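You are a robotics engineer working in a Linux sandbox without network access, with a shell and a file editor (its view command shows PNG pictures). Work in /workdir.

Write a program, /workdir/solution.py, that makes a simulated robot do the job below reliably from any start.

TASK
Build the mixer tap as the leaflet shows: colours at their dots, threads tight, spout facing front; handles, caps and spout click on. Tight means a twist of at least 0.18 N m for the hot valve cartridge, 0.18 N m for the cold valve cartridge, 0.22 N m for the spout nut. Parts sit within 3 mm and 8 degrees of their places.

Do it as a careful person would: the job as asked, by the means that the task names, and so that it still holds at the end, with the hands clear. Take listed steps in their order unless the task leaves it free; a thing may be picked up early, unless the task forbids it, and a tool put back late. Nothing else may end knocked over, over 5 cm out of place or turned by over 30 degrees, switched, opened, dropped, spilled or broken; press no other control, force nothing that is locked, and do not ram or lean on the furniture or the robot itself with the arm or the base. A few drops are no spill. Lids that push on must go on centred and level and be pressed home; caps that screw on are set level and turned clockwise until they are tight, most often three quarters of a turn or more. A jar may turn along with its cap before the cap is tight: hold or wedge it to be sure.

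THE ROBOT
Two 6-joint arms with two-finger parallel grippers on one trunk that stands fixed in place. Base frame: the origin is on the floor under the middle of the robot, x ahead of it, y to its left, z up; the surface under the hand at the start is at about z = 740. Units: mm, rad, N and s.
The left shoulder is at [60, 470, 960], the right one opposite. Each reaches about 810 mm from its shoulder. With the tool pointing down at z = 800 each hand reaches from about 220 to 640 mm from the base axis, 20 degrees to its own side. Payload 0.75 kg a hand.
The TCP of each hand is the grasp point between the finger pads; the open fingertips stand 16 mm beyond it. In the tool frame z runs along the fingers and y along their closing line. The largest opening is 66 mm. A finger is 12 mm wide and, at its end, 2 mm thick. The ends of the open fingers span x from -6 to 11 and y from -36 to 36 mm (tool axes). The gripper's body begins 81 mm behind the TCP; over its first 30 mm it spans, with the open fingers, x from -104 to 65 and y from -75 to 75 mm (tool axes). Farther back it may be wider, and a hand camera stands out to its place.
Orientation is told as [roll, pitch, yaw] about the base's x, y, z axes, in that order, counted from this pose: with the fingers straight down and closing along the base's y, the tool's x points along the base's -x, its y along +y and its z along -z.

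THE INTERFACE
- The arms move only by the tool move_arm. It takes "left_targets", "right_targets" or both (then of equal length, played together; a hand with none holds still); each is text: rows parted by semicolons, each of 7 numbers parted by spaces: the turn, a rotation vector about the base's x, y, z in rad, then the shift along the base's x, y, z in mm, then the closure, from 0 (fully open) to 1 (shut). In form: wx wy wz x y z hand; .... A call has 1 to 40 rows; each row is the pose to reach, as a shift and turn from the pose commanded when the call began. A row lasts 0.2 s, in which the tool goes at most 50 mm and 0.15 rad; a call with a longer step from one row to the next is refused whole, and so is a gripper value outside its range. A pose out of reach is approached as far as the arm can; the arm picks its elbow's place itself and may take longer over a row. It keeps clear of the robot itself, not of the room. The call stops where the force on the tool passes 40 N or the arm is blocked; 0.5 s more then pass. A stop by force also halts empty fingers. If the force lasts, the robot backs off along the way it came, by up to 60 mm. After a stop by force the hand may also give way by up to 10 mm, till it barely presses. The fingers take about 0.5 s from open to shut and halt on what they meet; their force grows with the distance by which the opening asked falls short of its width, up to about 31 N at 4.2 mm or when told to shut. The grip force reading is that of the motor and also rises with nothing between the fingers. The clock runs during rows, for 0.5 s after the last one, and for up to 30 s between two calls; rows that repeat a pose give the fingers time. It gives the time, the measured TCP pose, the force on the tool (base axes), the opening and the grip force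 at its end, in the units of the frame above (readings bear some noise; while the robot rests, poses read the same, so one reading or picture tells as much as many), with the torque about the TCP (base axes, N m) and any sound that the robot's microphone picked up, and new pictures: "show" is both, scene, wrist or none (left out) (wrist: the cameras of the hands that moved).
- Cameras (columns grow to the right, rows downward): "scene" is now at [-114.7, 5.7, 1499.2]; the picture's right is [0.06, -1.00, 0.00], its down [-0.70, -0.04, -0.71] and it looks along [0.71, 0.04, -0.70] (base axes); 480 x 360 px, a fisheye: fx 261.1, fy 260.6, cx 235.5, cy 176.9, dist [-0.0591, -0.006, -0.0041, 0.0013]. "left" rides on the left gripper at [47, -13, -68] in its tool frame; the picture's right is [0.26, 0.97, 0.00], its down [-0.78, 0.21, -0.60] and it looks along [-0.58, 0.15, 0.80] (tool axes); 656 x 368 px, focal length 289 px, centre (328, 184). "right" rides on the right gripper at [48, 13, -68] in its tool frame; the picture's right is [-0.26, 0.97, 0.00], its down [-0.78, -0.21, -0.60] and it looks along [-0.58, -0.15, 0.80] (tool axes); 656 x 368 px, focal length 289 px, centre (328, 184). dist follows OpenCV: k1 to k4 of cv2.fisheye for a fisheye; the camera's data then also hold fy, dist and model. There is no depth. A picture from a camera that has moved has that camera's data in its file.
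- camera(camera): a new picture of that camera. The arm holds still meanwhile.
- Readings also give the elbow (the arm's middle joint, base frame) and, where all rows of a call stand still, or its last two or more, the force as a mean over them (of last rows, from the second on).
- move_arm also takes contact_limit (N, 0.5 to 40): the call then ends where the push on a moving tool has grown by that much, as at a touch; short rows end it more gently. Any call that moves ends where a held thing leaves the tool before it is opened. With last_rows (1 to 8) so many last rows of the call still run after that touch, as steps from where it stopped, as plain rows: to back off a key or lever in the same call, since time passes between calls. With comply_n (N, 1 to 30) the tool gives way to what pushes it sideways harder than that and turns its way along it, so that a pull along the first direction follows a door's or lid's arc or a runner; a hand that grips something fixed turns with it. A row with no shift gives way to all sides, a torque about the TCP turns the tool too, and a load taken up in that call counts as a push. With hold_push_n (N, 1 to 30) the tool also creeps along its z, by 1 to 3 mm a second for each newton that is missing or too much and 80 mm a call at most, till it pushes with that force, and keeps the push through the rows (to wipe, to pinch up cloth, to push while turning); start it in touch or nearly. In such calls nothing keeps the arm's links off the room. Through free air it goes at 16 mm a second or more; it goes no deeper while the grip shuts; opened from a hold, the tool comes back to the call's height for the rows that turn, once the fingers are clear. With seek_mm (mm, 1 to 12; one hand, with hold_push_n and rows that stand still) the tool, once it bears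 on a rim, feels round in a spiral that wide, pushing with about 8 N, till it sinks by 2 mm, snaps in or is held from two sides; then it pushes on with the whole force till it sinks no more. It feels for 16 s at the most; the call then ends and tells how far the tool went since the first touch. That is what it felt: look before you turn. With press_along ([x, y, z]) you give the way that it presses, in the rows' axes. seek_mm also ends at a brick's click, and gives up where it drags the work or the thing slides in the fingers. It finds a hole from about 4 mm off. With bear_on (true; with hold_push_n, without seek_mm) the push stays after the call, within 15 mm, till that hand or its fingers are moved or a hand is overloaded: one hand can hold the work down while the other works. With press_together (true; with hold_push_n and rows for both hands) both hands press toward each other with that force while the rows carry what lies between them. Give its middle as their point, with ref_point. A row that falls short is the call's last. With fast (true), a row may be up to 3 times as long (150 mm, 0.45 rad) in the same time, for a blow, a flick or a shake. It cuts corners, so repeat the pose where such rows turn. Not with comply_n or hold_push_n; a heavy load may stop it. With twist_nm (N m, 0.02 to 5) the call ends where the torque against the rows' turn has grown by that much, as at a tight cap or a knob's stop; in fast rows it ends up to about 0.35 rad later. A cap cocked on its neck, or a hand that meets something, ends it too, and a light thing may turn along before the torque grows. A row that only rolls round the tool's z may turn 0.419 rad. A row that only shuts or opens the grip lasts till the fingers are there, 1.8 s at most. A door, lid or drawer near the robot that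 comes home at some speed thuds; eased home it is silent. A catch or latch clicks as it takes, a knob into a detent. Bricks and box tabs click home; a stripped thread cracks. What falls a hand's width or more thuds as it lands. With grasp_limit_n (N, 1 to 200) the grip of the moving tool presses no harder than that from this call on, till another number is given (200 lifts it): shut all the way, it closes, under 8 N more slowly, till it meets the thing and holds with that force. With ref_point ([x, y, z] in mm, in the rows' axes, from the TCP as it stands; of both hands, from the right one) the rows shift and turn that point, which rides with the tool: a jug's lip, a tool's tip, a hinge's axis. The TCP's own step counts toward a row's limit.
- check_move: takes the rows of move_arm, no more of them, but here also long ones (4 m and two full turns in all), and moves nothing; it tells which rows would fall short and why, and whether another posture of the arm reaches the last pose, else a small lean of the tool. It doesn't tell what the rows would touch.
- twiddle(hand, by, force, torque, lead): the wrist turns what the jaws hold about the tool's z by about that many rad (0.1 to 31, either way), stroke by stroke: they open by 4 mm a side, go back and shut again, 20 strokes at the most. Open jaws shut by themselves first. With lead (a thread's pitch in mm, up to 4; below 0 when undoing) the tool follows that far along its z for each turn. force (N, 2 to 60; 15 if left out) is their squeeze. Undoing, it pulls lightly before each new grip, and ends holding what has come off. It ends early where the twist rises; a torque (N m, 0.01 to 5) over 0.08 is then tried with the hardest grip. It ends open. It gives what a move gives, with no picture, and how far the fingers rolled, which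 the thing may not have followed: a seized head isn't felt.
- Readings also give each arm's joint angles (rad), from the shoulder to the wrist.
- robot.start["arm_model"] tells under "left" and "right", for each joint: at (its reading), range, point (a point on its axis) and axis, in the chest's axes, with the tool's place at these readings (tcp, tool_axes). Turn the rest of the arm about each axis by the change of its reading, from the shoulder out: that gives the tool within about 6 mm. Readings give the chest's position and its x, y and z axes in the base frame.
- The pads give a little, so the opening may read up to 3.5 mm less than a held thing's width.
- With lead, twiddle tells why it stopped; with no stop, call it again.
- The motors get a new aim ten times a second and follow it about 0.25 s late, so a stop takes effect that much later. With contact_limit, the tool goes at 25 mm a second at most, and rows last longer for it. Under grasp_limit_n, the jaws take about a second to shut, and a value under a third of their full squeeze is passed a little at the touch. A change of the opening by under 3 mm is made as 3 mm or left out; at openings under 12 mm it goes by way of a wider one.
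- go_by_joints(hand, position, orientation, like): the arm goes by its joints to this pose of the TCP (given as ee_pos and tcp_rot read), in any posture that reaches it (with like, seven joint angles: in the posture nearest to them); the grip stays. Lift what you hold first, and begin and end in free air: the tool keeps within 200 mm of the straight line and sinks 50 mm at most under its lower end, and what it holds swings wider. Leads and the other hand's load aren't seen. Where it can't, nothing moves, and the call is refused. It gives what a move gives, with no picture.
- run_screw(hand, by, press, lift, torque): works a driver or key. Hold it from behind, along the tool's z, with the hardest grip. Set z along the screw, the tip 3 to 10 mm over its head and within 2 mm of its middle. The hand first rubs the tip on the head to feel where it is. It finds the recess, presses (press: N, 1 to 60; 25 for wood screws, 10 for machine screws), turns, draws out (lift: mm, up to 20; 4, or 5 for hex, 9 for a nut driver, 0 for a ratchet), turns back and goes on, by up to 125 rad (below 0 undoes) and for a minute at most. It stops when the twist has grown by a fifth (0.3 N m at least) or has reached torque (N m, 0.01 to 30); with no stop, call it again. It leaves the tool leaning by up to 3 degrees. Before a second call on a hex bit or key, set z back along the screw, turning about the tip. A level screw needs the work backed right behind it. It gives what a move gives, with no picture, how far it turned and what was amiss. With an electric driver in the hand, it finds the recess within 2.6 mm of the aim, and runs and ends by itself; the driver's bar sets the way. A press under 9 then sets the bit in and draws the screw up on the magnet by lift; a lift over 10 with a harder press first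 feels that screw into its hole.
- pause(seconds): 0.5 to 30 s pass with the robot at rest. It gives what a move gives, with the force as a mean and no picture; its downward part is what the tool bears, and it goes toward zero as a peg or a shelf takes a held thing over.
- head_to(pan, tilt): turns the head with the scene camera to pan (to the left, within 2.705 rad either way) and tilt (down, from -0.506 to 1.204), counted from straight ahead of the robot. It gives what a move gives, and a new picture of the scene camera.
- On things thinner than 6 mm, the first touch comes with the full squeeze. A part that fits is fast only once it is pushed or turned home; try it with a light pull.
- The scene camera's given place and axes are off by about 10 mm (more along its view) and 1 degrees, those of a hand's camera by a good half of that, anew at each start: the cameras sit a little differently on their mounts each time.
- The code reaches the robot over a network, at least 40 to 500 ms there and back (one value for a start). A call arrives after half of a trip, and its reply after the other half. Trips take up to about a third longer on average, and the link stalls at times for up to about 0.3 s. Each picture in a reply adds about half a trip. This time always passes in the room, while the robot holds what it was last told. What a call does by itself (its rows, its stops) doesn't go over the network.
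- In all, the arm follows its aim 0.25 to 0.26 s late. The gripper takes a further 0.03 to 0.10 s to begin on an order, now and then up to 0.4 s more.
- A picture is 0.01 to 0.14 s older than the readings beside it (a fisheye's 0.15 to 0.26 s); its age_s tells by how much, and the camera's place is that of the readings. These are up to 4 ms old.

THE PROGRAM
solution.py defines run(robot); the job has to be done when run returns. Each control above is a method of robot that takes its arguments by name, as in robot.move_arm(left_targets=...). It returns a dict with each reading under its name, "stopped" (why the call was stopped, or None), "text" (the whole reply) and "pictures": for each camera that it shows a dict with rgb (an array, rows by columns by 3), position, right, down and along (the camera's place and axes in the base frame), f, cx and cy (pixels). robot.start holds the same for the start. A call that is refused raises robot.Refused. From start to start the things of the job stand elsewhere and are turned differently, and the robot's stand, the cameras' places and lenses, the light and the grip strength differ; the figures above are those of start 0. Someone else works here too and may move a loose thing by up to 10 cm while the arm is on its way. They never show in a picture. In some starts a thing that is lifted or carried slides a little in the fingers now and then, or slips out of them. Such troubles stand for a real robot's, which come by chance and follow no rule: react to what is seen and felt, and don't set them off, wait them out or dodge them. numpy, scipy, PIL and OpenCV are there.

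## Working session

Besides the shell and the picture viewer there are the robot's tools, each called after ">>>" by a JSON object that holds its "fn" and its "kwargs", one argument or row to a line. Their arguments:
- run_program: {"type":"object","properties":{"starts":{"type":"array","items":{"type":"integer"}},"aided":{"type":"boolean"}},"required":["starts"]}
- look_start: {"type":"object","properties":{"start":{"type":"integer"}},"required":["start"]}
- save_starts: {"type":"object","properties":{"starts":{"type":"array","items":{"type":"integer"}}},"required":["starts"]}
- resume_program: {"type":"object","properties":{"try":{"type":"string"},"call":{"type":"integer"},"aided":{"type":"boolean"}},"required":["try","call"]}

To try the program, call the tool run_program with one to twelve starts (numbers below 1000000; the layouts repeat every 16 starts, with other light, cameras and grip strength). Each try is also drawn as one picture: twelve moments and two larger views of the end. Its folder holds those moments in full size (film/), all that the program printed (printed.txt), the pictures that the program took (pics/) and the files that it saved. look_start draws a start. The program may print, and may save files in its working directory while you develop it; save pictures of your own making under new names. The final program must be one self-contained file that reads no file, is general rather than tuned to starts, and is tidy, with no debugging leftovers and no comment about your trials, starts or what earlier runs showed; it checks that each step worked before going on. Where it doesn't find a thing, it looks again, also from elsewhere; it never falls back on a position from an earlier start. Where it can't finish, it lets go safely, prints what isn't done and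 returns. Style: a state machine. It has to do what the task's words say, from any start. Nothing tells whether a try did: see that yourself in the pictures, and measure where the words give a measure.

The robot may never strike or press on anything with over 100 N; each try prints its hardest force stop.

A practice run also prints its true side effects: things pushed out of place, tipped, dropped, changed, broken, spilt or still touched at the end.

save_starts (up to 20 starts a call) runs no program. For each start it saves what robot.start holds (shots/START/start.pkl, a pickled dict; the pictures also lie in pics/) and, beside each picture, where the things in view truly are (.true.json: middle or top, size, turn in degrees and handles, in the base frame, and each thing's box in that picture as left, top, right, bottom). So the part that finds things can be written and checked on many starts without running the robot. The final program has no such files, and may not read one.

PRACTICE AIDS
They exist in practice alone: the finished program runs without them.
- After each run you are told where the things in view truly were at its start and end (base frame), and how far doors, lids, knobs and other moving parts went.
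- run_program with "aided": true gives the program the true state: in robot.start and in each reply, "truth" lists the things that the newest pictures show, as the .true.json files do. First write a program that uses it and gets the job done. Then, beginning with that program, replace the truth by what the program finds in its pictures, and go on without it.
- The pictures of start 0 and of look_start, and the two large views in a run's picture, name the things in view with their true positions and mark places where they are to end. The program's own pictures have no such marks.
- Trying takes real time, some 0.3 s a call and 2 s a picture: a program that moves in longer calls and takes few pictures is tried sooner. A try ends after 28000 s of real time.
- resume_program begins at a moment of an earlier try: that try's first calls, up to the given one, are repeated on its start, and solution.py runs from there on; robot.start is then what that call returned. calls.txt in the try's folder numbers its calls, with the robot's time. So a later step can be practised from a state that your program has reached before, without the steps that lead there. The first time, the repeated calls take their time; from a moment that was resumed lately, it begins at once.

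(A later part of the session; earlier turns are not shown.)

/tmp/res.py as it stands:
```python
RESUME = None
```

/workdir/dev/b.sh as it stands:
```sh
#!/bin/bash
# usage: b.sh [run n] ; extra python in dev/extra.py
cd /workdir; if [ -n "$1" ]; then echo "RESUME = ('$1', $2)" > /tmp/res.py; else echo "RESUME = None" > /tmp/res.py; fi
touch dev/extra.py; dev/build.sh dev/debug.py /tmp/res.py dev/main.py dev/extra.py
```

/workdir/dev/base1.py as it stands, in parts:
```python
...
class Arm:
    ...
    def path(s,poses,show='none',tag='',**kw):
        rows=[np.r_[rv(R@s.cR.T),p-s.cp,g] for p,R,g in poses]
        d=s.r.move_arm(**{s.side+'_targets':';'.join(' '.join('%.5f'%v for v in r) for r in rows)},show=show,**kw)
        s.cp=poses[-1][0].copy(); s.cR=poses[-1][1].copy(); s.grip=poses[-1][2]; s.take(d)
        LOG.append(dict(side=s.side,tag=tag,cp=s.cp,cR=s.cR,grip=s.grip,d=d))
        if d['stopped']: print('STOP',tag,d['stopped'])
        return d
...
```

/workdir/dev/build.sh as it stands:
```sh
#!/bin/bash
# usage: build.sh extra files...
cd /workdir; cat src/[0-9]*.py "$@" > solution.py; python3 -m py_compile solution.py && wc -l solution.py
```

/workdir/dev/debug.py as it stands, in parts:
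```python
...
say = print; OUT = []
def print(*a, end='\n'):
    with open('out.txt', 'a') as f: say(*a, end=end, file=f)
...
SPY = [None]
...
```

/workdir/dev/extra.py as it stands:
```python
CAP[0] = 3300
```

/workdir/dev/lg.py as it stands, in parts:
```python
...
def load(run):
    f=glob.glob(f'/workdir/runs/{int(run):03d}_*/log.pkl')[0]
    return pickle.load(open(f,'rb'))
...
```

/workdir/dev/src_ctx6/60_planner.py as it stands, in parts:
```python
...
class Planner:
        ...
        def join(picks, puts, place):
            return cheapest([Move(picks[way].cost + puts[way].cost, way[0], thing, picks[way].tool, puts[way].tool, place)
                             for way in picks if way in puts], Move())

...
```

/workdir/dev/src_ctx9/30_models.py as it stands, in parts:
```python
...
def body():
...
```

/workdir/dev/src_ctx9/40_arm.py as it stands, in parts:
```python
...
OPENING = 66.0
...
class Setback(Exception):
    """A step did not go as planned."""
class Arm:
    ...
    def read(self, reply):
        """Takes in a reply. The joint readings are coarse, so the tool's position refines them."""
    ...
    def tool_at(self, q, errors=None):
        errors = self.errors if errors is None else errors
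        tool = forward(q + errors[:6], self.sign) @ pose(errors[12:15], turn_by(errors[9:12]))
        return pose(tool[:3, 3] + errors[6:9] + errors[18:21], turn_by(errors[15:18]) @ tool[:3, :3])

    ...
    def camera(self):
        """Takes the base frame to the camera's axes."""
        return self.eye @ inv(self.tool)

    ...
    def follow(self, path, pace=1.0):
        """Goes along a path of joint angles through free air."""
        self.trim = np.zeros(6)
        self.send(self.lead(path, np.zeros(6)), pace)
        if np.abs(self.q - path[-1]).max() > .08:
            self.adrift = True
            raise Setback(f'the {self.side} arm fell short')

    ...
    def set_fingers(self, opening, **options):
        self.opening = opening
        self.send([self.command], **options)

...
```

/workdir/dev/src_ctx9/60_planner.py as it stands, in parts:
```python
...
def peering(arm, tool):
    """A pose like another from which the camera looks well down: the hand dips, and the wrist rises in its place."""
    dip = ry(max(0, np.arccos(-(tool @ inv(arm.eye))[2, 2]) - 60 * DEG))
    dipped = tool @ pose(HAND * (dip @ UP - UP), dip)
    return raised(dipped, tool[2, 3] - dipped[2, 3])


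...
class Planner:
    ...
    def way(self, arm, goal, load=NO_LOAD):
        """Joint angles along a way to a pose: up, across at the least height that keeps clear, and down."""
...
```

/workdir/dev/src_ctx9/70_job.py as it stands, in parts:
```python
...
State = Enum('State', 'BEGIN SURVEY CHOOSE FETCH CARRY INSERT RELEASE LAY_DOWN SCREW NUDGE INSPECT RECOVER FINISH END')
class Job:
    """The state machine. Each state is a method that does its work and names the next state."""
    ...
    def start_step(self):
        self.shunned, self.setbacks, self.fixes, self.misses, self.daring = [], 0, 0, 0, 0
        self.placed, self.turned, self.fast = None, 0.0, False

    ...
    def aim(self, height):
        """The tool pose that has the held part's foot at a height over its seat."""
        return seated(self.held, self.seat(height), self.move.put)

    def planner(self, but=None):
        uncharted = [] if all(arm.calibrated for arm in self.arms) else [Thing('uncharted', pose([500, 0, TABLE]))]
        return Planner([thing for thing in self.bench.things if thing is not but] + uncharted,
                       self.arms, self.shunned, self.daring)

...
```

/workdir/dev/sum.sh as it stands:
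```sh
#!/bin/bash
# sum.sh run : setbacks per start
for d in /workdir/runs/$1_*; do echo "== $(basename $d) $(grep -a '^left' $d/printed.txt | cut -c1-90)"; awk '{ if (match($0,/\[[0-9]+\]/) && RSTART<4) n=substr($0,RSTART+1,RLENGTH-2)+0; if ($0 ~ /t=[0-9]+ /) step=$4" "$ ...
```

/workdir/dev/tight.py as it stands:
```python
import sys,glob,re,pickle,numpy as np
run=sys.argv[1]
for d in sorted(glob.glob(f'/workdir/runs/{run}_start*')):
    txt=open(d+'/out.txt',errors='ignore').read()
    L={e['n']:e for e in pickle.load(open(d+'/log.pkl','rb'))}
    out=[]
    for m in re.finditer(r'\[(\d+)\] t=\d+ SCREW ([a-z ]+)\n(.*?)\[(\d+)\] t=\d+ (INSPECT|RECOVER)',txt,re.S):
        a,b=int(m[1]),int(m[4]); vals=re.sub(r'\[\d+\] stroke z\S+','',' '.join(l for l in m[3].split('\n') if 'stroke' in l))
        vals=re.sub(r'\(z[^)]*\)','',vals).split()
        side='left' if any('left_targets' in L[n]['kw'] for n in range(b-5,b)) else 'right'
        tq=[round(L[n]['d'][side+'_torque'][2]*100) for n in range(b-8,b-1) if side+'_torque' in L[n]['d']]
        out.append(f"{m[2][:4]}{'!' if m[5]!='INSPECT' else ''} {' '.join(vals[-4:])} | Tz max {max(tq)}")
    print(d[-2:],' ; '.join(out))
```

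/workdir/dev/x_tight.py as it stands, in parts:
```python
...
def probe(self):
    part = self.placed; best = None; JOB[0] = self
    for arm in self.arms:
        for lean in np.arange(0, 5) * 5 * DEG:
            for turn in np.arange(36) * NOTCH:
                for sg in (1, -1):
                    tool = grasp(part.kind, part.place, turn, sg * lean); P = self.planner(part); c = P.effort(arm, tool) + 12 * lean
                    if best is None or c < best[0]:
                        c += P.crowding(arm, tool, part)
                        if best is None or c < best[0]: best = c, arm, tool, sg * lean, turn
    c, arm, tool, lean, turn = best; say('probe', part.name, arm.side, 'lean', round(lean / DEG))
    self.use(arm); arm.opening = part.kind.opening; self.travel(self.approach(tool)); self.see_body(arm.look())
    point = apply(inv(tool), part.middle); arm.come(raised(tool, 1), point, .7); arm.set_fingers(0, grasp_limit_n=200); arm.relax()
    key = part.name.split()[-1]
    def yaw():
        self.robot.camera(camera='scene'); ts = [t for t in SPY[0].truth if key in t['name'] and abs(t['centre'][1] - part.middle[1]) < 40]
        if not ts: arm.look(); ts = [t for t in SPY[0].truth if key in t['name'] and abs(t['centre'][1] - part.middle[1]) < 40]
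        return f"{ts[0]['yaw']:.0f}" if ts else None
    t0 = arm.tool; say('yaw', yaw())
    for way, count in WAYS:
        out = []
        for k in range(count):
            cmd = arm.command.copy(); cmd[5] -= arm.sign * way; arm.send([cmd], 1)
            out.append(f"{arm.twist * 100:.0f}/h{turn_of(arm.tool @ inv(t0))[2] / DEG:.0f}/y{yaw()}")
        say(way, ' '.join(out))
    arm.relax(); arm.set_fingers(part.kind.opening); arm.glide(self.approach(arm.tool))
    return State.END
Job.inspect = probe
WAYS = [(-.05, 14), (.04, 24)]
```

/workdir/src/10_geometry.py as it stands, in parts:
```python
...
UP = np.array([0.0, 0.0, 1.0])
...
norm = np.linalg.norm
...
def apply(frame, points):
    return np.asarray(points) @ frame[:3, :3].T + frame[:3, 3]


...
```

>>> {"fn": "run_program", "kwargs": {
  "starts": [58,59,64,68,69,70,71,72,73,74,75,76],
  "aided": true
}}

```text
start 58: the program ran to its end; ended at 1727 s after 800 calls; force stops 0; side effects: none; picture: runs/059_start58/film.png
truly, at the start (base frame, mm): valve seal middle [620.0, 137.0, 743.0], turned -10.0 degrees; chrome shroud middle [605.0, 361.0, 759.0], turned 114.0 degrees; valve seal middle [527.0, 192.0, 743.0], turned 78.0 degrees; chrome shroud middle [514.0, -117.0, 759.0], turned -17.0 degrees; nylon gland ring middle [588.0, -25.0, 743.0], turned 145.0 degrees; spout nut middle [412.0, -265.0, 750.0], turned -78.0 degrees; swan neck spout middle [489.0, -210.0, 835.0], turned -90.0 degrees; hot valve cartridge middle [589.0, 84.0, 753.0], turned 106.0 degrees; cold valve cartridge middle [563.0, 489.0, 753.0], turned -47.0 degrees; hot cross handle middle [296.0, 258.0, 755.0], turned -56.0 degrees; cold cross handle middle [290.0, -123.0, 755.0], turned 117.0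 degrees; cold index cap middle [303.0, 147.0, 746.0], turned -46.0 degrees
truly, at the end (base frame, mm): chrome shroud middle [441.0, 176.0, 801.0], turned 84.0 degrees; chrome shroud middle [441.0, 24.0, 801.0], turned 63.0 degrees; spout nut middle [440.0, 100.0, 798.0], turned -159.0 degrees; swan neck spout middle [401.0, 99.0, 865.0], turned -89.0 degrees; hot cross handle middle [440.0, 176.0, 841.0], turned -90.0 degrees; cold cross handle middle [440.0, 24.0, 841.0], turned -90.0 degrees; cold index cap middle [440.0, 24.0, 856.0], turned 155.0 degrees
left [] clock 1727
real 1298 cpu 79 calls 800

start 59: the program ran to its end; ended at 1746 s after 905 calls; force stops 0; side effects: none; picture: runs/059_start59/film.png
truly, at the start (base frame, mm): valve seal middle [418.0, 287.0, 743.0], turned -85.0 degrees; chrome shroud middle [289.0, 288.0, 759.0], turned 179.0 degrees; valve seal middle [621.0, 132.0, 743.0], turned 121.0 degrees; chrome shroud middle [484.0, -155.0, 759.0], turned -178.0 degrees; nylon gland ring middle [412.0, -154.0, 743.0], turned 154.0 degrees; spout nut middle [379.0, -7.0, 750.0], turned -56.0 degrees; swan neck spout middle [539.0, -260.0, 835.0], turned -90.0 degrees; hot valve cartridge middle [355.0, 169.0, 753.0], turned -87.0 degrees; cold valve cartridge middle [471.0, 453.0, 754.0], turned -43.0 degrees; hot cross handle middle [613.0, 244.0, 755.0], turned 75.0 degrees; cold cross handle middle [311.0, -103.0, 755.0], turned 58.0 degrees; hot index cap middle [384.0, 76.0, 746.0], turned -176.0 degrees
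truly, at the end (base frame, mm): chrome shroud middle [489.0, 126.0, 801.0], turned 78.0 degrees; chrome shroud middle [491.0, -26.0, 801.0], turned -129.0 degrees; spout nut middle [490.0, 50.0, 798.0], turned -76.0 degrees; swan neck spout middle [451.0, 49.0, 865.0], turned -89.0 degrees; hot cross handle middle [490.0, 126.0, 841.0], turned 90.0 degrees; cold cross handle middle [490.0, -26.0, 841.0], turned -90.0 degrees; hot index cap middle [490.0, 126.0, 856.0], turned 174.0 degrees; cold index cap middle [490.0, -26.0, 856.0], turned -148.0 degrees
left [] clock 1746
real 1357 cpu 72 calls 905

start 64: the program ran to its end; ended at 1615 s after 880 calls; force stops 1, the hardest at 40 N; side effects: none; picture: runs/059_start64/film.png
truly, at the start (base frame, mm): valve seal middle [314.0, 230.0, 743.0], turned -159.0 degrees; chrome shroud middle [598.0, 248.0, 759.0], turned -87.0 degrees; valve seal middle [335.0, 144.0, 743.0], turned 151.0 degrees; chrome shroud middle [291.0, -142.0, 759.0], turned -52.0 degrees; nylon gland ring middle [474.0, 325.0, 743.0], turned 135.0 degrees; spout nut middle [617.0, -309.0, 750.0], turned -172.0 degrees; swan neck spout middle [539.0, -210.0, 835.0], turned -90.0 degrees; hot valve cartridge middle [645.0, 377.0, 753.0], turned 123.0 degrees; cold valve cartridge middle [414.0, 149.0, 757.0], turned 141.0 degrees; hot cross handle middle [644.0, 101.0, 755.0], turned -165.0 degrees; cold cross handle middle [334.0, -47.0, 755.0], turned 126.0 degrees; cold index cap middle [370.0, 92.0, 746.0], turned -59.0 degrees
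truly, at the end (base frame, mm): chrome shroud middle [491.0, 176.0, 801.0], turned -107.0 degrees; chrome shroud middle [490.0, 24.0, 801.0], turned 99.0 degrees; spout nut middle [490.0, 100.0, 798.0], turned -62.0 degrees; swan neck spout middle [451.0, 99.0, 865.0], turned -89.0 degrees; hot cross handle middle [490.0, 176.0, 841.0], turned -88.0 degrees; cold cross handle middle [490.0, 24.0, 841.0], turned -180.0 degrees; cold index cap middle [490.0, 24.0, 856.0], turned 1.0 degrees
left [] clock 1615
real 1289 cpu 79 calls 880

start 68: the program ran to its end; ended at 1518 s after 826 calls; force stops 0; side effects: none; picture: runs/059_start68/film.png
truly, at the start (base frame, mm): valve seal middle [309.0, 134.0, 743.0], turned 67.0 degrees; chrome shroud middle [427.0, 458.0, 759.0], turned 64.0 degrees; chrome shroud middle [441.0, -91.0, 759.0], turned 30.0 degrees; nylon gland ring middle [432.0, 334.0, 743.0], turned -37.0 degrees; spout nut middle [353.0, 205.0, 750.0], turned -152.0 degrees; swan neck spout middle [539.0, -160.0, 835.0], turned -90.0 degrees; hot valve cartridge middle [406.0, 89.0, 753.0], turned 13.0 degrees; cold valve cartridge middle [610.0, 436.0, 753.0], turned 131.0 degrees; hot cross handle middle [316.0, 438.0, 755.0], turned 5.0 degrees; cold cross handle middle [574.0, -44.0, 755.0], turned 0.0 degrees; hot index cap middle [373.0, 299.0, 746.0], turned -135.0 degrees; cold index cap middle [369.0, 101.0, 746.0], turned 8.0 degrees
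truly, at the end (base frame, mm): chrome shroud middle [491.0, 226.0, 801.0], turned 33.0 degrees; chrome shroud middle [490.0, 75.0, 801.0], turned 79.0 degrees; spout nut middle [490.0, 150.0, 798.0], turned -169.0 degrees; swan neck spout middle [451.0, 150.0, 865.0], turned -90.0 degrees; hot cross handle middle [490.0, 226.0, 841.0], turned 0.0 degrees; cold cross handle middle [490.0, 74.0, 841.0], turned 90.0 degrees; cold index cap middle [490.0, 74.0, 856.0], turned 66.0 degrees
left [] clock 1518
real 1241 cpu 80 calls 826

start 69: the program ran to its end; ended at 1629 s after 863 calls; force stops 0; side effects: none; picture: runs/059_start69/film.png
truly, at the start (base frame, mm): valve seal middle [296.0, 253.0, 743.0], turned -82.0 degrees; chrome shroud middle [367.0, 87.0, 759.0], turned -93.0 degrees; chrome shroud middle [462.0, -120.0, 759.0], turned -122.0 degrees; nylon gland ring middle [566.0, 31.0, 743.0], turned -162.0 degrees; spout nut middle [297.0, 71.0, 750.0], turned -52.0 degrees; swan neck spout middle [539.0, -210.0, 835.0], turned -90.0 degrees; hot valve cartridge middle [323.0, 330.0, 753.0], turned -32.0 degrees; cold valve cartridge middle [646.0, 146.0, 753.0], turned 145.0 degrees; hot cross handle middle [638.0, 375.0, 755.0], turned 45.0 degrees; cold cross handle middle [326.0, -154.0, 755.0], turned -151.0 degrees; cold index cap middle [624.0, 75.0, 746.0], turned 43.0 degrees
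truly, at the end (base frame, mm): chrome shroud middle [491.0, 177.0, 801.0], turned -73.0 degrees; chrome shroud middle [491.0, 24.0, 801.0], turned -62.0 degrees; spout nut middle [490.0, 100.0, 798.0], turned -7.0 degrees; swan neck spout middle [451.0, 99.0, 865.0], turned -88.0 degrees; hot cross handle middle [490.0, 176.0, 841.0], turned 0.0 degrees; cold cross handle middle [490.0, 24.0, 841.0], turned 0.0 degrees; cold index cap middle [490.0, 24.0, 856.0], turned 22.0 degrees
left [] clock 1628
real 1348 cpu 94 calls 863

start 70: the program ran to its end; ended at 2062 s after 1031 calls; force stops 0; side effects: none; picture: runs/059_start70/film.png
truly, at the start (base frame, mm): valve seal middle [573.0, 165.0, 743.0], turned -28.0 degrees; chrome shroud middle [439.0, 282.0, 759.0], turned 96.0 degrees; valve seal middle [325.0, -18.0, 743.0], turned -123.0 degrees; chrome shroud middle [482.0, -199.0, 759.0], turned 45.0 degrees; nylon gland ring middle [368.0, 86.0, 743.0], turned -171.0 degrees; spout nut middle [645.0, 105.0, 750.0], turned 173.0 degrees; swan neck spout middle [539.0, -310.0, 835.0], turned -90.0 degrees; hot valve cartridge middle [308.0, 104.0, 753.0], turned -139.0 degrees; cold valve cartridge middle [372.0, 219.0, 753.0], turned 75.0 degrees; hot cross handle middle [667.0, 306.0, 755.0], turned 137.0 degrees; cold cross handle middle [287.0, -253.0, 755.0], turned 136.0 degrees; hot index cap middle [589.0, -6.0, 746.0], turned -49.0 degrees; cold index cap middle [623.0, -420.0, 746.0], turned 91.0 degrees
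truly, at the end (base frame, mm): chrome shroud middle [491.0, 76.0, 801.0], turned 15.0 degrees; chrome shroud middle [490.0, -76.0, 801.0], turned 77.0 degrees; spout nut middle [490.0, 0.0, 798.0], turned 147.0 degrees; swan neck spout middle [451.0, 0.0, 865.0], turned -90.0 degrees; hot cross handle middle [490.0, 76.0, 841.0], turned 90.0 degrees; cold cross handle middle [490.0, -76.0, 841.0], turned -90.0 degrees; hot index cap middle [490.0, 76.0, 856.0], turned -147.0 degrees; cold index cap middle [490.0, -76.0, 856.0], turned 157.0 degrees
left [] clock 2062
real 1594 cpu 91 calls 1031

start 71: the program ran to its end; ended at 1946 s after 825 calls; force stops 0; side effects: none; picture: runs/059_start71/film.png
truly, at the start (base frame, mm): chrome shroud middle [549.0, 184.0, 759.0], turned 38.0 degrees; valve seal middle [351.0, -116.0, 743.0], turned 22.0 degrees; chrome shroud middle [511.0, -94.0, 759.0], turned 134.0 degrees; nylon gland ring middle [572.0, 37.0, 743.0], turned -131.0 degrees; spout nut middle [587.0, -136.0, 750.0], turned 96.0 degrees; swan neck spout middle [489.0, -260.0, 835.0], turned -90.0 degrees; hot valve cartridge middle [319.0, 97.0, 753.0], turned 3.0 degrees; cold valve cartridge middle [298.0, 259.0, 753.0], turned -8.0 degrees; hot cross handle middle [282.0, 388.0, 755.0], turned 84.0 degrees; cold cross handle middle [425.0, -155.0, 755.0], turned 180.0 degrees; cold index cap middle [393.0, -232.0, 746.0], turned -34.0 degrees; leaflet middle [723.0, 119.0, 873.0], turned -91.0 degrees
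truly, at the end (base frame, mm): chrome shroud middle [441.0, 127.0, 801.0], turned 29.0 degrees; chrome shroud middle [441.0, -25.0, 801.0], turned -175.0 degrees; spout nut middle [440.0, 50.0, 798.0], turned 98.0 degrees; swan neck spout middle [401.0, 49.0, 865.0], turned -89.0 degrees; hot cross handle middle [440.0, 126.0, 841.0], turned 0.0 degrees; cold cross handle middle [440.0, -26.0, 841.0], turned -90.0 degrees; hot index cap middle [440.0, 126.0, 856.0], turned 130.0 degrees; cold index cap middle [440.0, -26.0, 856.0], turned 107.0 degrees
left [] clock 1946
real 1435 cpu 88 calls 825

start 72: the program ran to its end; ended at 1558 s after 799 calls; force stops 0; side effects: none; picture: runs/059_start72/film.png
truly, at the start (base frame, mm): chrome shroud middle [242.0, 140.0, 759.0], turned 46.0 degrees; valve seal middle [430.0, -160.0, 743.0], turned 127.0 degrees; chrome shroud middle [298.0, -33.0, 759.0], turned -75.0 degrees; nylon gland ring middle [256.0, -98.0, 743.0], turned 71.0 degrees; spout nut middle [558.0, 5.0, 750.0], turned -59.0 degrees; swan neck spout middle [489.0, -210.0, 835.0], turned -90.0 degrees; hot valve cartridge middle [323.0, 76.0, 753.0], turned 7.0 degrees; cold valve cartridge middle [579.0, 116.0, 753.0], turned -58.0 degrees; hot cross handle middle [391.0, 322.0, 755.0], turned 90.0 degrees; cold cross handle middle [443.0, -322.0, 755.0], turned 47.0 degrees; leaflet middle [729.0, 127.0, 873.0], turned -89.0 degrees
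truly, at the end (base frame, mm): chrome shroud middle [440.0, 25.0, 801.0], turned 176.0 degrees; chrome shroud middle [439.0, 176.0, 801.0], turned -45.0 degrees; spout nut middle [440.0, 100.0, 798.0], turned -98.0 degrees; swan neck spout middle [401.0, 99.0, 865.0], turned -89.0 degrees; hot cross handle middle [440.0, 176.0, 841.0], turned 90.0 degrees; cold cross handle middle [440.0, 24.0, 841.0], turned 0.0 degrees; cold index cap middle [440.0, 24.0, 856.0], turned 97.0 degrees
left [] clock 1558
real 1240 cpu 86 calls 799

start 73: the program ran to its end; ended at 1646 s after 871 calls; force stops 0; side effects: none; picture: runs/059_start73/film.png
truly, at the start (base frame, mm): chrome shroud middle [626.0, -31.0, 759.0], turned -50.0 degrees; valve seal middle [635.0, 113.0, 743.0], turned 175.0 degrees; chrome shroud middle [499.0, -105.0, 759.0], turned -11.0 degrees; spout nut middle [572.0, 158.0, 750.0], turned -62.0 degrees; swan neck spout middle [539.0, -210.0, 835.0], turned -90.0 degrees; hot valve cartridge middle [392.0, 56.0, 753.0], turned -130.0 degrees; cold valve cartridge middle [537.0, 473.0, 753.0], turned -122.0 degrees; hot cross handle middle [411.0, 365.0, 755.0], turned 150.0 degrees; cold cross handle middle [369.0, -135.0, 755.0], turned 55.0 degrees; hot index cap middle [333.0, 341.0, 746.0], turned -170.0 degrees
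truly, at the end (base frame, mm): chrome shroud middle [490.0, 24.0, 801.0], turned -9.0 degrees; chrome shroud middle [491.0, 176.0, 801.0], turned 67.0 degrees; spout nut middle [490.0, 100.0, 798.0], turned -64.0 degrees; swan neck spout middle [451.0, 99.0, 865.0], turned -88.0 degrees; hot cross handle middle [490.0, 176.0, 841.0], turned 180.0 degrees; cold cross handle middle [490.0, 24.0, 841.0], turned -90.0 degrees; cold index cap middle [490.0, 24.0, 856.0], turned -131.0 degrees
left [] clock 1646
real 1297 cpu 79 calls 871

start 74: the program ran to its end; ended at 1590 s after 777 calls; force stops 0; side effects: none; picture: runs/059_start74/film.png
truly, at the start (base frame, mm): valve seal middle [620.0, 137.0, 743.0], turned -10.0 degrees; chrome shroud middle [605.0, 361.0, 759.0], turned 114.0 degrees; valve seal middle [527.0, 192.0, 743.0], turned 78.0 degrees; chrome shroud middle [514.0, -117.0, 759.0], turned -17.0 degrees; nylon gland ring middle [588.0, -25.0, 743.0], turned 145.0 degrees; spout nut middle [412.0, -265.0, 750.0], turned -78.0 degrees; swan neck spout middle [489.0, -210.0, 835.0], turned -90.0 degrees; hot valve cartridge middle [589.0, 84.0, 753.0], turned 106.0 degrees; cold valve cartridge middle [563.0, 489.0, 753.0], turned -47.0 degrees; hot cross handle middle [296.0, 258.0, 755.0], turned -56.0 degrees; cold cross handle middle [290.0, -123.0, 755.0], turned 117.0 degrees; cold index cap middle [303.0, 147.0, 746.0], turned -46.0 degrees
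truly, at the end (base frame, mm): chrome shroud middle [441.0, 175.0, 801.0], turned 88.0 degrees; chrome shroud middle [441.0, 24.0, 801.0], turned 63.0 degrees; spout nut middle [440.0, 100.0, 798.0], turned -176.0 degrees; swan neck spout middle [401.0, 99.0, 865.0], turned -89.0 degrees; hot cross handle middle [440.0, 176.0, 841.0], turned -90.0 degrees; cold cross handle middle [440.0, 24.0, 841.0], turned -90.0 degrees; cold index cap middle [440.0, 24.0, 856.0], turned 45.0 degrees
left [] clock 1590
real 1244 cpu 79 calls 777

start 75: the program ran to its end; ended at 1667 s after 887 calls; force stops 0; side effects: none; picture: runs/059_start75/film.png
truly, at the start (base frame, mm): valve seal middle [418.0, 287.0, 743.0], turned -85.0 degrees; chrome shroud middle [289.0, 288.0, 759.0], turned 179.0 degrees; valve seal middle [621.0, 132.0, 743.0], turned 121.0 degrees; chrome shroud middle [484.0, -156.0, 759.0], turned -178.0 degrees; nylon gland ring middle [412.0, -154.0, 743.0], turned 154.0 degrees; spout nut middle [379.0, -8.0, 750.0], turned -56.0 degrees; swan neck spout middle [539.0, -260.0, 835.0], turned -90.0 degrees; hot valve cartridge middle [355.0, 169.0, 753.0], turned -87.0 degrees; cold valve cartridge middle [471.0, 453.0, 754.0], turned -43.0 degrees; hot cross handle middle [613.0, 244.0, 755.0], turned 75.0 degrees; cold cross handle middle [311.0, -103.0, 755.0], turned 58.0 degrees; hot index cap middle [384.0, 75.0, 746.0], turned -176.0 degrees; cold index cap middle [303.0, 2.0, 746.0], turned -89.0 degrees
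truly, at the end (base frame, mm): chrome shroud middle [491.0, 125.0, 801.0], turned 79.0 degrees; chrome shroud middle [491.0, -25.0, 801.0], turned -128.0 degrees; spout nut middle [490.0, 50.0, 798.0], turned -90.0 degrees; swan neck spout middle [451.0, 49.0, 865.0], turned -89.0 degrees; hot cross handle middle [490.0, 126.0, 841.0], turned 90.0 degrees; cold cross handle middle [490.0, -26.0, 841.0], turned -89.0 degrees; hot index cap middle [490.0, 126.0, 856.0], turned 173.0 degrees
left [] clock 1667
real 1361 cpu 75 calls 887

start 76: the program ran to its end; ended at 1614 s after 876 calls; force stops 0; side effects: none; picture: runs/059_start76/film.png
truly, at the start (base frame, mm): chrome shroud middle [300.0, 157.0, 759.0], turned -144.0 degrees; chrome shroud middle [337.0, -252.0, 759.0], turned 60.0 degrees; nylon gland ring middle [631.0, 63.0, 743.0], turned -85.0 degrees; spout nut middle [644.0, -70.0, 750.0], turned -36.0 degrees; swan neck spout middle [539.0, -260.0, 835.0], turned -90.0 degrees; hot valve cartridge middle [409.0, 181.0, 753.0], turned 144.0 degrees; cold valve cartridge middle [645.0, 319.0, 753.0], turned 150.0 degrees; hot cross handle middle [392.0, 361.0, 755.0], turned 72.0 degrees; cold cross handle middle [356.0, -62.0, 755.0], turned -60.0 degrees; hot index cap middle [672.0, 260.0, 746.0], turned -119.0 degrees; cold index cap middle [421.0, 71.0, 746.0], turned -4.0 degrees
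truly, at the end (base frame, mm): chrome shroud middle [491.0, 126.0, 801.0], turned 167.0 degrees; chrome shroud middle [490.0, -26.0, 801.0], turned -131.0 degrees; spout nut middle [490.0, 50.0, 798.0], turned -70.0 degrees; swan neck spout middle [451.0, 49.0, 865.0], turned -88.0 degrees; hot cross handle middle [490.0, 126.0, 841.0], turned -90.0 degrees; cold cross handle middle [490.0, -26.0, 841.0], turned 0.0 degrees; cold index cap middle [490.0, -26.0, 856.0], turned -55.0 degrees
left [] clock 1614
real 1266 cpu 79 calls 876
```

```bash
cd /workdir; dev/sum.sh 059; grep -a -c NUDGE runs/059_*/out.txt | tr '\n' ' '; python3 dev/tight.py 059
```

```text
== 059_start58 left [] clock 1727
== 059_start59 left [] clock 1746
== 059_start64 left [] clock 1615
 768 (blue handle) INSERT: the left arm was stopped: stopped in row 3 (left hand): the force on the tool passed its limit at 40 N (the readi
== 059_start68 left [] clock 1518
 699 (blue handle) INSERT: the blue handle does not go in
== 059_start69 left [] clock 1628
== 059_start70 left [] clock 2062
 129 (red cartridge) CARRY: the left arm was stopped: stopped in row 15 (left hand): the held thing left the tool
 346 (blue cartridge) INSERT: the blue cartridge does not go in
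 783 (shroud ) CARRY: the right arm was stopped: stopped in row 4 (right hand): the held thing left the tool
 797 (shroud ) FETCH: the right arm was stopped: stopped in row 4 (right hand): the held thing left the tool
 813 (shroud ) [813] ~~ heard: thud
 813 (shroud ) CARRY: the right arm was stopped: stopped in row 9 (right hand): the held thing left the tool
== 059_start71 left [] clock 1946
== 059_start72 left [] clock 1558
 104 (red cartridge) FETCH: the red cartridge is not where it was
 772 (spout ) INSERT: the spout does not go in
== 059_start73 left [] clock 1646
 697 (red handle) [697] ~~ heard: thud
 697 (red handle) CARRY: the left arm was stopped: stopped in row 10 (left hand): the held thing left the tool
== 059_start74 left [] clock 1590
== 059_start75 left [] clock 1667
 693 (red handle) INSERT: the red handle does not go in
   x2
 860 (spout ) INSERT: the spout does not go in
== 059_start76 left [] clock 1614
runs/059_start58/out.txt:0 runs/059_start59/out.txt:0 runs/059_start64/out.txt:0 runs/059_start68/out.txt:0 runs/059_start69/out.txt:0 runs/059_start70/out.txt:0 runs/059_start71/out.txt:0 runs/059_start72/out.txt:0 runs/059_start73/out.txt:0 runs/059_start74/out.txt:0 runs/059_start75/out.txt:0 runs/059_start76/out.txt:0 58 red  9 36 26 27 | Tz max 51 ; blue 24 37 31 33 | Tz max 54 ; nut 10 8 37 30(xy8.8) | Tz max 54
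59 red  20 26 30 37 | Tz max 55 ; blue 11 20 17 27 | Tz max 40 ; nut 28 1 16 29 | Tz max 40
64 red  10 32 39 43 | Tz max 49 ; blue 12 24 21 26 | Tz max 46 ; nut 27 14 28 29 | Tz max 45
68 red  8 32 31 26 | Tz max 45 ; blue 37 40(xy2.3) 23 28 | Tz max 40 ; nut 27 29 38(xy2.4) 1(xy6.1) | Tz max 56
69 red  29 24(xy2.8) 32(xy2.0) 36 | Tz max 50 ; blue 18 29 26 31 | Tz max 50 ; nut 33 13 21 38 | Tz max 49
70 red  19 20 26 25 | Tz max 43 ; blue 15 30(xy1.7) 36 37 | Tz max 47 ; nut 24 25(xy2.7) 12 42(xy5.3) | Tz max 57
71 red  24 27 32 33 | Tz max 51 ; blue! get to its place | Tz max 6 ; blue 20 17 23 32 | Tz max 39 ; nut 10 35(xy2.2) 24(xy4.9) 17(xy11.8) | Tz max 40
72 red  21 22 30 34 | Tz max 45 ; blue 17(xy1.9) 28(xy1.8) 38 29 | Tz max 43 ; nut 4 2 38(xy1.8) 29(xy9.7) | Tz max 55
73 red  23 30 32 30 | Tz max 41 ; blue 16 14 25 25 | Tz max 38 ; nut 17 25 24(xy1.9) 17(xy8.5) | Tz max 34
74 red  12 28 37 34 | Tz max 52 ; blue 3 26 38 39 | Tz max 49 ; nut 4 11 40(xy2.5) 52(xy8.9) | Tz max 67
75 red  25 32 33 36 | Tz max 52 ; blue 6 28 29 29 | Tz max 38 ; nut 19 35 15(xy2.4) 32(xy5.8) | Tz max 52
76 red  24 30 31 30 | Tz max 41 ; blue 29 17 28 36 | Tz max 39 ; nut 26 34 29 32 | Tz max 54
```

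```bash
cd /workdir; cat dev/lo.sh; dev/lo.sh 059_start64 750 790 | cut -c1-170; grep -a -A14 "SCREW nut" runs/059_start73/out.txt | grep -a stroke | cut -c1-150
```

```text
#!/bin/bash
# lo.sh run from to
awk -v a=$2 -v b=${3:-99999} '{ if (match($0,/\[[0-9]+\]/) && RSTART<4) n=substr($0,RSTART+1,RLENGTH-2)+0; if (n>=a && n<=b) print }' /workdir/runs/$1/out.txt | grep -av "^Not done" | sed 's/  */ /g' | cut -c1-${W:-210}
 [750] sink foot [ -0.5 0.8 102.9] tilt 0.1
 [756] settle foot [ -0.6 -2.1 102.2] tilt 0.6
 [761] sink foot [ 0.3 -0.3 87.5] tilt 0.6
 [768] ~~ heard: snap
 [768] ~~ stopped in row 3 (left hand): the force on the tool passed its limit at 40 N (the readings are from after the stop); the commanded pose is now the measured one
INSERT: the left arm was stopped: stopped in row 3 (left hand): the force on the tool passed its limit at 40 N (the readings are from after the stop); the commanded pose 
[768] t=1422 RECOVER blue handle
[768] t=1422 RELEASE blue handle
[775] t=1432 INSPECT blue handle
 [777] fit see_body 1.00 213 r[-0. -0.1 -0. ] t[ 0.1 0. -0.1]
 [777] fit measure 0.96 64 r[-0. 0. 0.5] t[ 0.3 -0.1 -0.9]
 [779] fit see_body 1.00 103 r[-0. 0. -0.] t[-0.2 -0.4 0.1]
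 [779] fit measure 0.86 59 r[-0. -0.2 0.8] t[ 0.2 -0.4 -1. ]
 measured blue handle (array([-0. , -0.1, 0.6]), array([ 0.1, -0.1, -0.6]))
 truth [('hot cross handle', [490.0, 176.0, 841.0], 0, -88.0), ('cold cross handle', [490.0, 24.0, 841.0], 0, -180.0)]
[779] t=1439 CHOOSE red cap
 plan left 2.9 at [448. 438. 745.] pick h-10 l-10 put h-110 l-10 to [480. 179. 852.] cpu 1.9
[779] t=1439 FETCH red cap
 [781] fit see_body 0.00 0 r[0. 0. 0.] t[0. 0. 0.]
 [781] fit see_part 0.90 53 r[ 0. 0. -0.] t[ 1.2 -0.3 0.2]
 [786] come miss [ 0.8 -0.2 -0.4] a0.1
 [787] close w 17.9
[788] t=1455 CARRY red cap
 [790] fit see_held 0.93 43 r[0.3 0.9 0.1] t[ 1.7 -0. -0.5]
 [790] fit see_body 0.94 157 r[ 0.1 0. -0.1] t[-0.4 0.3 -0.1]
[790] t=1460 INSERT red cap
  [463] stroke z-1.6 9 10 9 12 9 7 3 4 
  [478] stroke z-2.3 4 2 2 0 3 6 2 1 
  [493] stroke z-3.1 8 12 6 7 6 8 4 7 
  [508] stroke z-2.4 7 7 8 9 3 4 4 9 
  [523] stroke z-1.3 10 7 8 9 3 3 10 9 
  [537] stroke z1.0 8 11 6 10 0 1 8 7 
  [551] stroke z0.9 3 14 4 3 10 3 13 24(xy4.4) 
  [565] stroke z0.9 15 23(z-1.4) 20(z-2.3) 20(z-2.3) 22(z-1.8) 18(z-1.9) 10(xy1.7)(z-1.7) 32(xy4.5)(z-1.3) 
  [581] stroke z-3.8 18 25 16 17 25 24(xy1.9) 17(xy8.5) [591] t=1130 INSPECT nut
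```

```bash
cd /workdir; dev/lo.sh 059_start75 680 725 | grep -av "fit see_body" | cut -c1-150; echo; dev/lo.sh 059_start68 688 712 | grep -av "fit see_body" | cut -c1-150
```

```text
 [680] close w 23.4
[681] t=1316 CARRY red handle
 [683] fit see_held 0.96 94 r[-0.2 -0.1 -0.1] t[-0.5 0. 0.8]
[683] t=1320 INSERT red handle
 [686] come foot [ 0.7 -0.4 105.8] tilt 0.4
 [687] fit see_held 0.94 93 r[-0.2 -0.2 -0.2] t[-0.5 0. 0.8]
 [687] sink foot [ 0.4 -0.3 105.8] tilt 0.5
 [688] settle foot [ -0. 0.3 103. ] tilt 0.3
 [693] sink foot [ 1.1 -1.3 96.9] tilt 0.3
INSERT: the red handle does not go in
[693] t=1331 RECOVER red handle
[694] t=1333 CARRY red handle
 [696] fit see_held 0.94 93 r[-0.2 0.9 -0.1] t[-0.4 0. 0.8]
[696] t=1334 INSERT red handle
 [699] come foot [ 0.5 0.6 107.2] tilt 0.3
 [700] fit see_held 0.94 93 r[-0.2 0.8 -0.1] t[-0.4 0. 0.8]
 [701] sink foot [ 0.7 0.4 105. ] tilt 0.3
 [705] settle foot [ -0.2 0.5 101.7] tilt 0.3
 [710] sink foot [ 0.4 -0.7 96.8] tilt 0.3
INSERT: the red handle does not go in
[710] t=1350 RECOVER red handle
[711] t=1353 CARRY red handle
 [713] fit see_held 0.94 92 r[-0.2 2.2 -0.2] t[-0.3 0.1 0.8]
[713] t=1354 INSERT red handle
 [716] come foot [ 0.2 -0. 106.4] tilt 0.6
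 [717] fit see_held 0.95 93 r[-0.3 2. -0.2] t[-0.3 0. 0.7]
 [718] sink foot [ -0.3 0.4 103.6] tilt 0.4
 [720] settle foot [ -0.5 0. 102.1] tilt 0.3
 [725] sink foot [-0.4 0.3 87.3] tilt 0.5

 [689] fit see_held 0.90 88 r[-0.1 -0.7 0. ] t[0.1 0.1 0.2]
[689] t=1295 INSERT blue handle
 [693] come foot [ 0. 0.2 105.1] tilt 0.2
 [694] fit see_held 0.89 87 r[-0.2 -0.8 -0.1] t[0.1 0.1 0.2]
 [694] sink foot [ -0.1 0. 105.2] tilt 0.3
 [695] settle foot [ -0.4 0.2 103. ] tilt 0.1
 [699] sink foot [ 0.8 -0.3 96.5] tilt 0.1
INSERT: the blue handle does not go in
[699] t=1307 RECOVER blue handle
[700] t=1309 CARRY blue handle
 [702] fit see_held 0.89 86 r[-0.1 0.8 0.1] t[-0. 0. 0.]
[702] t=1310 INSERT blue handle
 [706] come foot [ 0.2 0.7 104.6] tilt 0.1
 [707] fit see_held 0.88 85 r[-0.2 0.7 -0.1] t[-0.1 0. 0. ]
 [707] sink foot [ 0.3 0.6 104.6] tilt 0.2
```

```bash
cd /workdir; python3 - <<'E'
s=open('/workdir/dev/x_tight.py').read()
s=s.replace("Job.inspect = probe","""def guarded(self):
    try: return probe(self)
    except Setback as e: say('probe ended:', str(e)[:60]); return State.END
Job.inspect = guarded""").replace("        out = []\n","        out = []; say(way, end=' ')\n").replace("            out.append(f","            say(end=' ' + f").replace("        say(way, ' '.join(out))","        say()")
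s=s[:s.index('WAYS = ')]+'WAYS = [(-.04, 14), (.04, 19)]\n'
open('/workdir/dev/x_tight.py','w').write(s)
E
cp dev/x_tight.py dev/extra.py; dev/b.sh 059_start73 591; grep -a "plan\|close" runs/059_start73/out.txt | sed -n 1,40p | cut -c1-100 | tail -5
```

```text
2002 solution.py
  [782] close w 17.8
    plan left 3.6 at [268. 119. 745.] pick h-50 l-20 put h150 l-20 to [492.  38. 852.] cpu 3.6
  [811] close w 17.8
    plan right 4.3 at [ 583. -195.  848.] pick h-100 l-51 put h-100 l-50 to [491. 114. 784.] cpu 0.4
  [841] close w 18.8
```

>>> {"fn": "resume_program", "kwargs": {
  "try": "059_start73",
  "call": 591,
  "aided": true
}}

```text
start 73: the program ran to its end; ended at 1183 s after 77 calls; force stops 0; side effects: none; picture: runs/060_start73/film.png
truly, at the start (base frame, mm): chrome shroud middle [626.0, -31.0, 759.0], turned -50.0 degrees; valve seal middle [635.0, 113.0, 743.0], turned 175.0 degrees; chrome shroud middle [499.0, -105.0, 759.0], turned -11.0 degrees; spout nut middle [572.0, 158.0, 750.0], turned -62.0 degrees; swan neck spout middle [539.0, -210.0, 835.0], turned -90.0 degrees; hot valve cartridge middle [392.0, 56.0, 753.0], turned -130.0 degrees; cold valve cartridge middle [537.0, 473.0, 753.0], turned -122.0 degrees; hot cross handle middle [411.0, 365.0, 755.0], turned 150.0 degrees; cold cross handle middle [369.0, -135.0, 755.0], turned 55.0 degrees; hot index cap middle [333.0, 341.0, 746.0], turned -170.0 degrees
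truly, at the end (base frame, mm): chrome shroud middle [626.0, -31.0, 759.0], turned -50.0 degrees; valve seal middle [490.0, 24.0, 790.0], turned -148.0 degrees; chrome shroud middle [499.0, -105.0, 759.0], turned -11.0 degrees; spout nut middle [490.0, 100.0, 798.0], turned -66.0 degrees; swan neck spout middle [539.0, -210.0, 835.0], turned -90.0 degrees; hot valve cartridge middle [490.0, 176.0, 809.0], turned 147.0 degrees; cold valve cartridge middle [490.0, 24.0, 809.0], turned 167.0 degrees; hot cross handle middle [411.0, 365.0, 755.0], turned 150.0 degrees; cold cross handle middle [369.0, -135.0, 755.0], turned 55.0 degrees; leaflet middle [796.0, 184.0, 873.0], turned -85.0 degrees
probe nut left lean 0
yaw -64
-0.04  34/h0/y-64 33/h3/y-64 31/h5/y-64 22/h8/y-63 22/h10/y-63 15/h13/y-63 6/h16/y-63 1/h18/y-63 7/h20/y-63 33/h21/y-63 37/h23/y-62 26/h26/y-59 19/h29/y-56 10/h32/y-53
0.04  14/h31/y-54 18/h29/y-56 23/h27/y-58 31/h25/y-60 40/h23/y-61 50/h21/y-63 54/h19/y-64 62/h18/y-65 50/h15/y-66 48/h12/y-66 44/h10/y-66 46/h8/y-66 37/h5/y-66 16/h1/y-66 19/h-1/y-66 21/h-3/y-66 24/h-5/y-66 29/h-7/y-66 33/h-9/y-66
left ['nut', 'shroud', 'shroud', 'red handle', 'blue handle', 'red cap', 'blue cap', 'spout'] clock 1183
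real 80 cpu 2 calls 668
```

```bash
cd /workdir; cat > dev/slips.py <<'E'
import sys,glob,re,pickle,numpy as np
for d in sorted(glob.glob('/workdir/runs/0[3-9]*_start*')):
    try: txt=open(d+'/out.txt',errors='ignore').read()
    except: continue
    ev=re.findall(r'\[(\d+)\] ~~ stopped in row (\d+) \((\w+) hand\): the held thing left',txt)
    if not ev: continue
    try: L={e['n']:e for e in pickle.load(open(d+'/log.pkl','rb'))}
    except: continue
    st=int(d.split('start')[-1])%16
    boss={0:(490,100),5:(490,100),9:(490,100),1:(490,-150),14:(490,-150),4:(490,150),6:(490,0),15:(490,0),7:(440,50),8:(440,100),10:(440,100),13:(540,0)}.get(st,(490,50))
    for n,row,side in ev:
        n=int(n)
        if n not in L: continue
        step=re.findall(r't=\d+ (\w+) ([a-z ]+)\n',txt[:txt.index(f'[{n}] ~~')])[-1]
        p=np.array(L[n]['d'][side+'_ee_pos']); g=max(k for k in L if k<n and 'grasp_limit_n' in L[k]['kw']) if any(k<n and 'grasp_limit_n' in L[k]['kw'] for k in L) else n
        p0=np.array(L[g]['d'][side+'_ee_pos'])
        gap=np.hypot(max(abs(p[0]-boss[0])-52,0),max(abs(p[1]-boss[1])-134,0))
        print(d[14:],step,'row',row,'dt %.1f'%(L[n]['d']['clock']-L[g]['d']['clock']),'h %.0f'%(p[2]-740),'from pick %.0f'%np.linalg.norm((p-p0)[:2]),'from plate %.0f'%gap)
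E
python3 dev/slips.py; ls -d runs/0[4-9]*_start* | wc -l
```

```text
030_start13 ('CARRY', 'seal') row 6 dt 4.6 h 113 from pick 20 from plate 174
032_start13 ('FETCH', 'red cartridge') row 5 dt 2.9 h 55 from pick 0 from plate 234
036_start6 ('FETCH', 'seal') row 1 dt 1.0 h 67 from pick 1 from plate 0
042_start24 ('FETCH', 'seal') row 4 dt 2.7 h 48 from pick 1 from plate 128
044_start17 ('FETCH', 'seal') row 5 dt 2.5 h 40 from pick 2 from plate 91
044_start23 ('CARRY', 'shroud') row 7 dt 4.3 h 158 from pick 1 from plate 57
048_start23 ('FETCH', 'shroud') row 4 dt 2.0 h 60 from pick 1 from plate 75
048_start23 ('LAY_DOWN', 'shroud') row 5 dt 3.3 h 84 from pick 2 from plate 76
049_start23 ('SURVEY', 'red cap') row 30 dt 9.4 h 336 from pick 526 from plate 561
050_start32 ('FETCH', 'red cartridge') row 4 dt 2.0 h 47 from pick 0 from plate 176
050_start32 ('CARRY', 'blue cartridge') row 6 dt 3.9 h 117 from pick 49 from plate 42
050_start37 ('FETCH', 'shroud') row 4 dt 2.2 h 61 from pick 1 from plate 65
053_start52 ('LAY_DOWN', 'blue cartridge') row 1 dt 2.8 h 54 from pick 1 from plate 175
053_start52 ('CARRY', 'nut') row 5 dt 3.5 h 103 from pick 1 from plate 84
059_start70 ('CARRY', 'red cartridge') row 15 dt 5.7 h 105 from pick 72 from plate 62
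059_start70 ('CARRY', 'shroud') row 4 dt 3.5 h 112 from pick 5 from plate 68
059_start70 ('FETCH', 'shroud') row 4 dt 2.3 h 61 from pick 1 from plate 88
059_start70 ('CARRY', 'shroud') row 9 dt 4.9 h 177 from pick 24 from plate 64
059_start73 ('CARRY', 'red handle') row 10 dt 4.6 h 170 from pick 80 from plate 66
86
```

```bash
cd /workdir; cat dev/x_drop.py; grep -l "DROP" runs/*/solution.py | cut -d/ -f2 | tr '\n' ' '; for d in $(grep -l "DROP" runs/*/solution.py | cut -d/ -f2); do echo "$d $(grep -a -i 'drop\|^left' runs/$d/printed.txt | cut -c1-110 | tr '\n' '|')"; done | tail -30
```

```text
_load = load_state
def load_state(*a):
    job, st = _load(*a); job.__dict__.setdefault('daring', 0); job.__dict__.setdefault('misses', 0); job.bench.__dict__.setdefault('dropped', set())
    job.bench.named('shroud')[0].fitted = True
    job.steps = [next(s for s in job.steps if s.name == n) for n in NAMES]; return job, st
SEEN = {}; FLIPPED = set()
def best_tool(self, places):
    P = self.planner(); tools = [p @ pose(rotation=rz(t * NOTCH)) @ inv(self.held.place) for p in places for t in range(0, 36, 36 // self.held.kind.symmetry)]
    def cost(T):
        c = P.effort(self.arm, T) + 12 * T[2, 1] ** 2
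        return c if np.isfinite(c) and T[2, 2] < -.2 and P.clearance(self.arm, self.arm.joints_for(T), 50) > 6 else np.inf
    return min(tools, key=cost)
def tr(self): return [(t['name'], t['centre'], t['tilt'], t['yaw']) for t in SPY[0].truth if self.step.name.split()[-1] in t['name']]
_carry, _lay = Job.carry, Job.lay_down
def carry(self):
    name = self.step.name; SEEN[name] = SEEN.get(name, 0) + 1
    if SEEN[name] == 1:
        spots = self.bench.free_spots()
        T = best_tool(self, [raised(p, HEIGHT) for s in spots[:2] for p in resting_poses(self.held.kind, s, [TILT])])
        self.travel(T); self.arm.set_fingers(OPENING); self.robot.pause(seconds=2); self.arm.look(); say('dropped', tr(self)); self.arm.opening = 0
        raise Setback('test drop')
    self.travel(raised(self.arm.tool, 30)); self.see_held(self.arm.look()); say('recovered', name, 'setbacks', self.setbacks)
    self.move = self.move._replace(put=self.move.pick, target=self.origin); self.bench.dropped.clear(); _lay(self); self.move.thing.fitted = True
    self.steps.pop(0); self.start_step(); return State.CHOOSE if self.steps else State.FINISH
def lay_down(self):
    r = _lay(self); self.arm.look(); say('  laid', tr(self)); return r
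_recover = Job.recover
def recover(self):
    r = _recover(self)
    if self.setbacks > 6 and not self.held:
        say('GAVE UP', self.step.name); self.steps.pop(0); self.start_step(); return State.CHOOSE if self.steps else State.FINISH
    return r
Job.recover = recover
Job.carry, Job.lay_down = carry, lay_down
Job.rescue = lambda self: Move()
```

```bash
cd /workdir; cat > dev/x_drop2.py <<'E'
CAP[0] = 4500
RNG = [None]; PLAN = {}; 
def tr(name): return [(t['centre'], t['tilt'], t['yaw']) for t in SPY[0].truth if name.split()[-1] in t['name']]
_carry = Job.carry
def carry(self):
    if RNG[0] is None:
        RNG[0] = np.random.default_rng(int(abs(self.bench.body.place[0, 3]) * 1000))
        for names in DROPS: PLAN[int(RNG[0].choice(names))] = RNG[0].uniform(*SPAN)
    k = 13 - len(self.steps)
    if k not in PLAN: return _carry(self)
    arm = self.arm; path = self.planner().way(arm, peering(arm, self.aim(self.step.clear + 22)), apply(self.held.place, self.held.kind.corners))
    tools = [arm.tool] + [arm.tool_at(q) for q in path]; far = np.cumsum([norm(a[:3, 3] - b[:3, 3]) for a, b in zip(tools, tools[1:])])
    want = PLAN.pop(k) * min(far[-1], FAR); qs = [arm.q] + path; i = int(np.searchsorted(far, want)); lo = far[i - 1] if i else 0
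    arm.follow(path[:i] + [qs[i] + (qs[i + 1] - qs[i]) * (want - lo) / (far[i] - lo + 1e-6)])
    at = apply(arm.tool, self.held.middle) - self.bench.body.place[:3, 3]
    arm.set_fingers(min(arm.width + 14, OPENING)); arm.set_fingers(0); self.robot.camera(camera='scene')
    say(f'DROP [{SPY[0].n}]', self.step.name, 'at', at.round()); print(f'  [{SPY[0].n}] DROP', self.step.name, at.round(), tr(self.step.name))
    raise Setback('test drop')
Job.carry = carry
_finish = Job.finish
def finish(self):
    if self.steps and not self.held and len(self.steps) > 1:
        name = self.step.name; say(f'GAVE UP [{SPY[0].n}]', name); self.steps.pop(0)
        if 'handle' in name: self.steps = [s._replace(y=s.y) for s in self.steps if s.name != name.replace('handle', 'cap')]
        self.start_step(); return State.CHOOSE
    return _finish(self)
Job.finish = finish
DROPS = [[4], [8, 9], [10, 11], [12]]; SPAN = (0, 1); FAR = 220
E
cp dev/x_drop2.py dev/extra.py; dev/b.sh
```

```text
1997 solution.py
```

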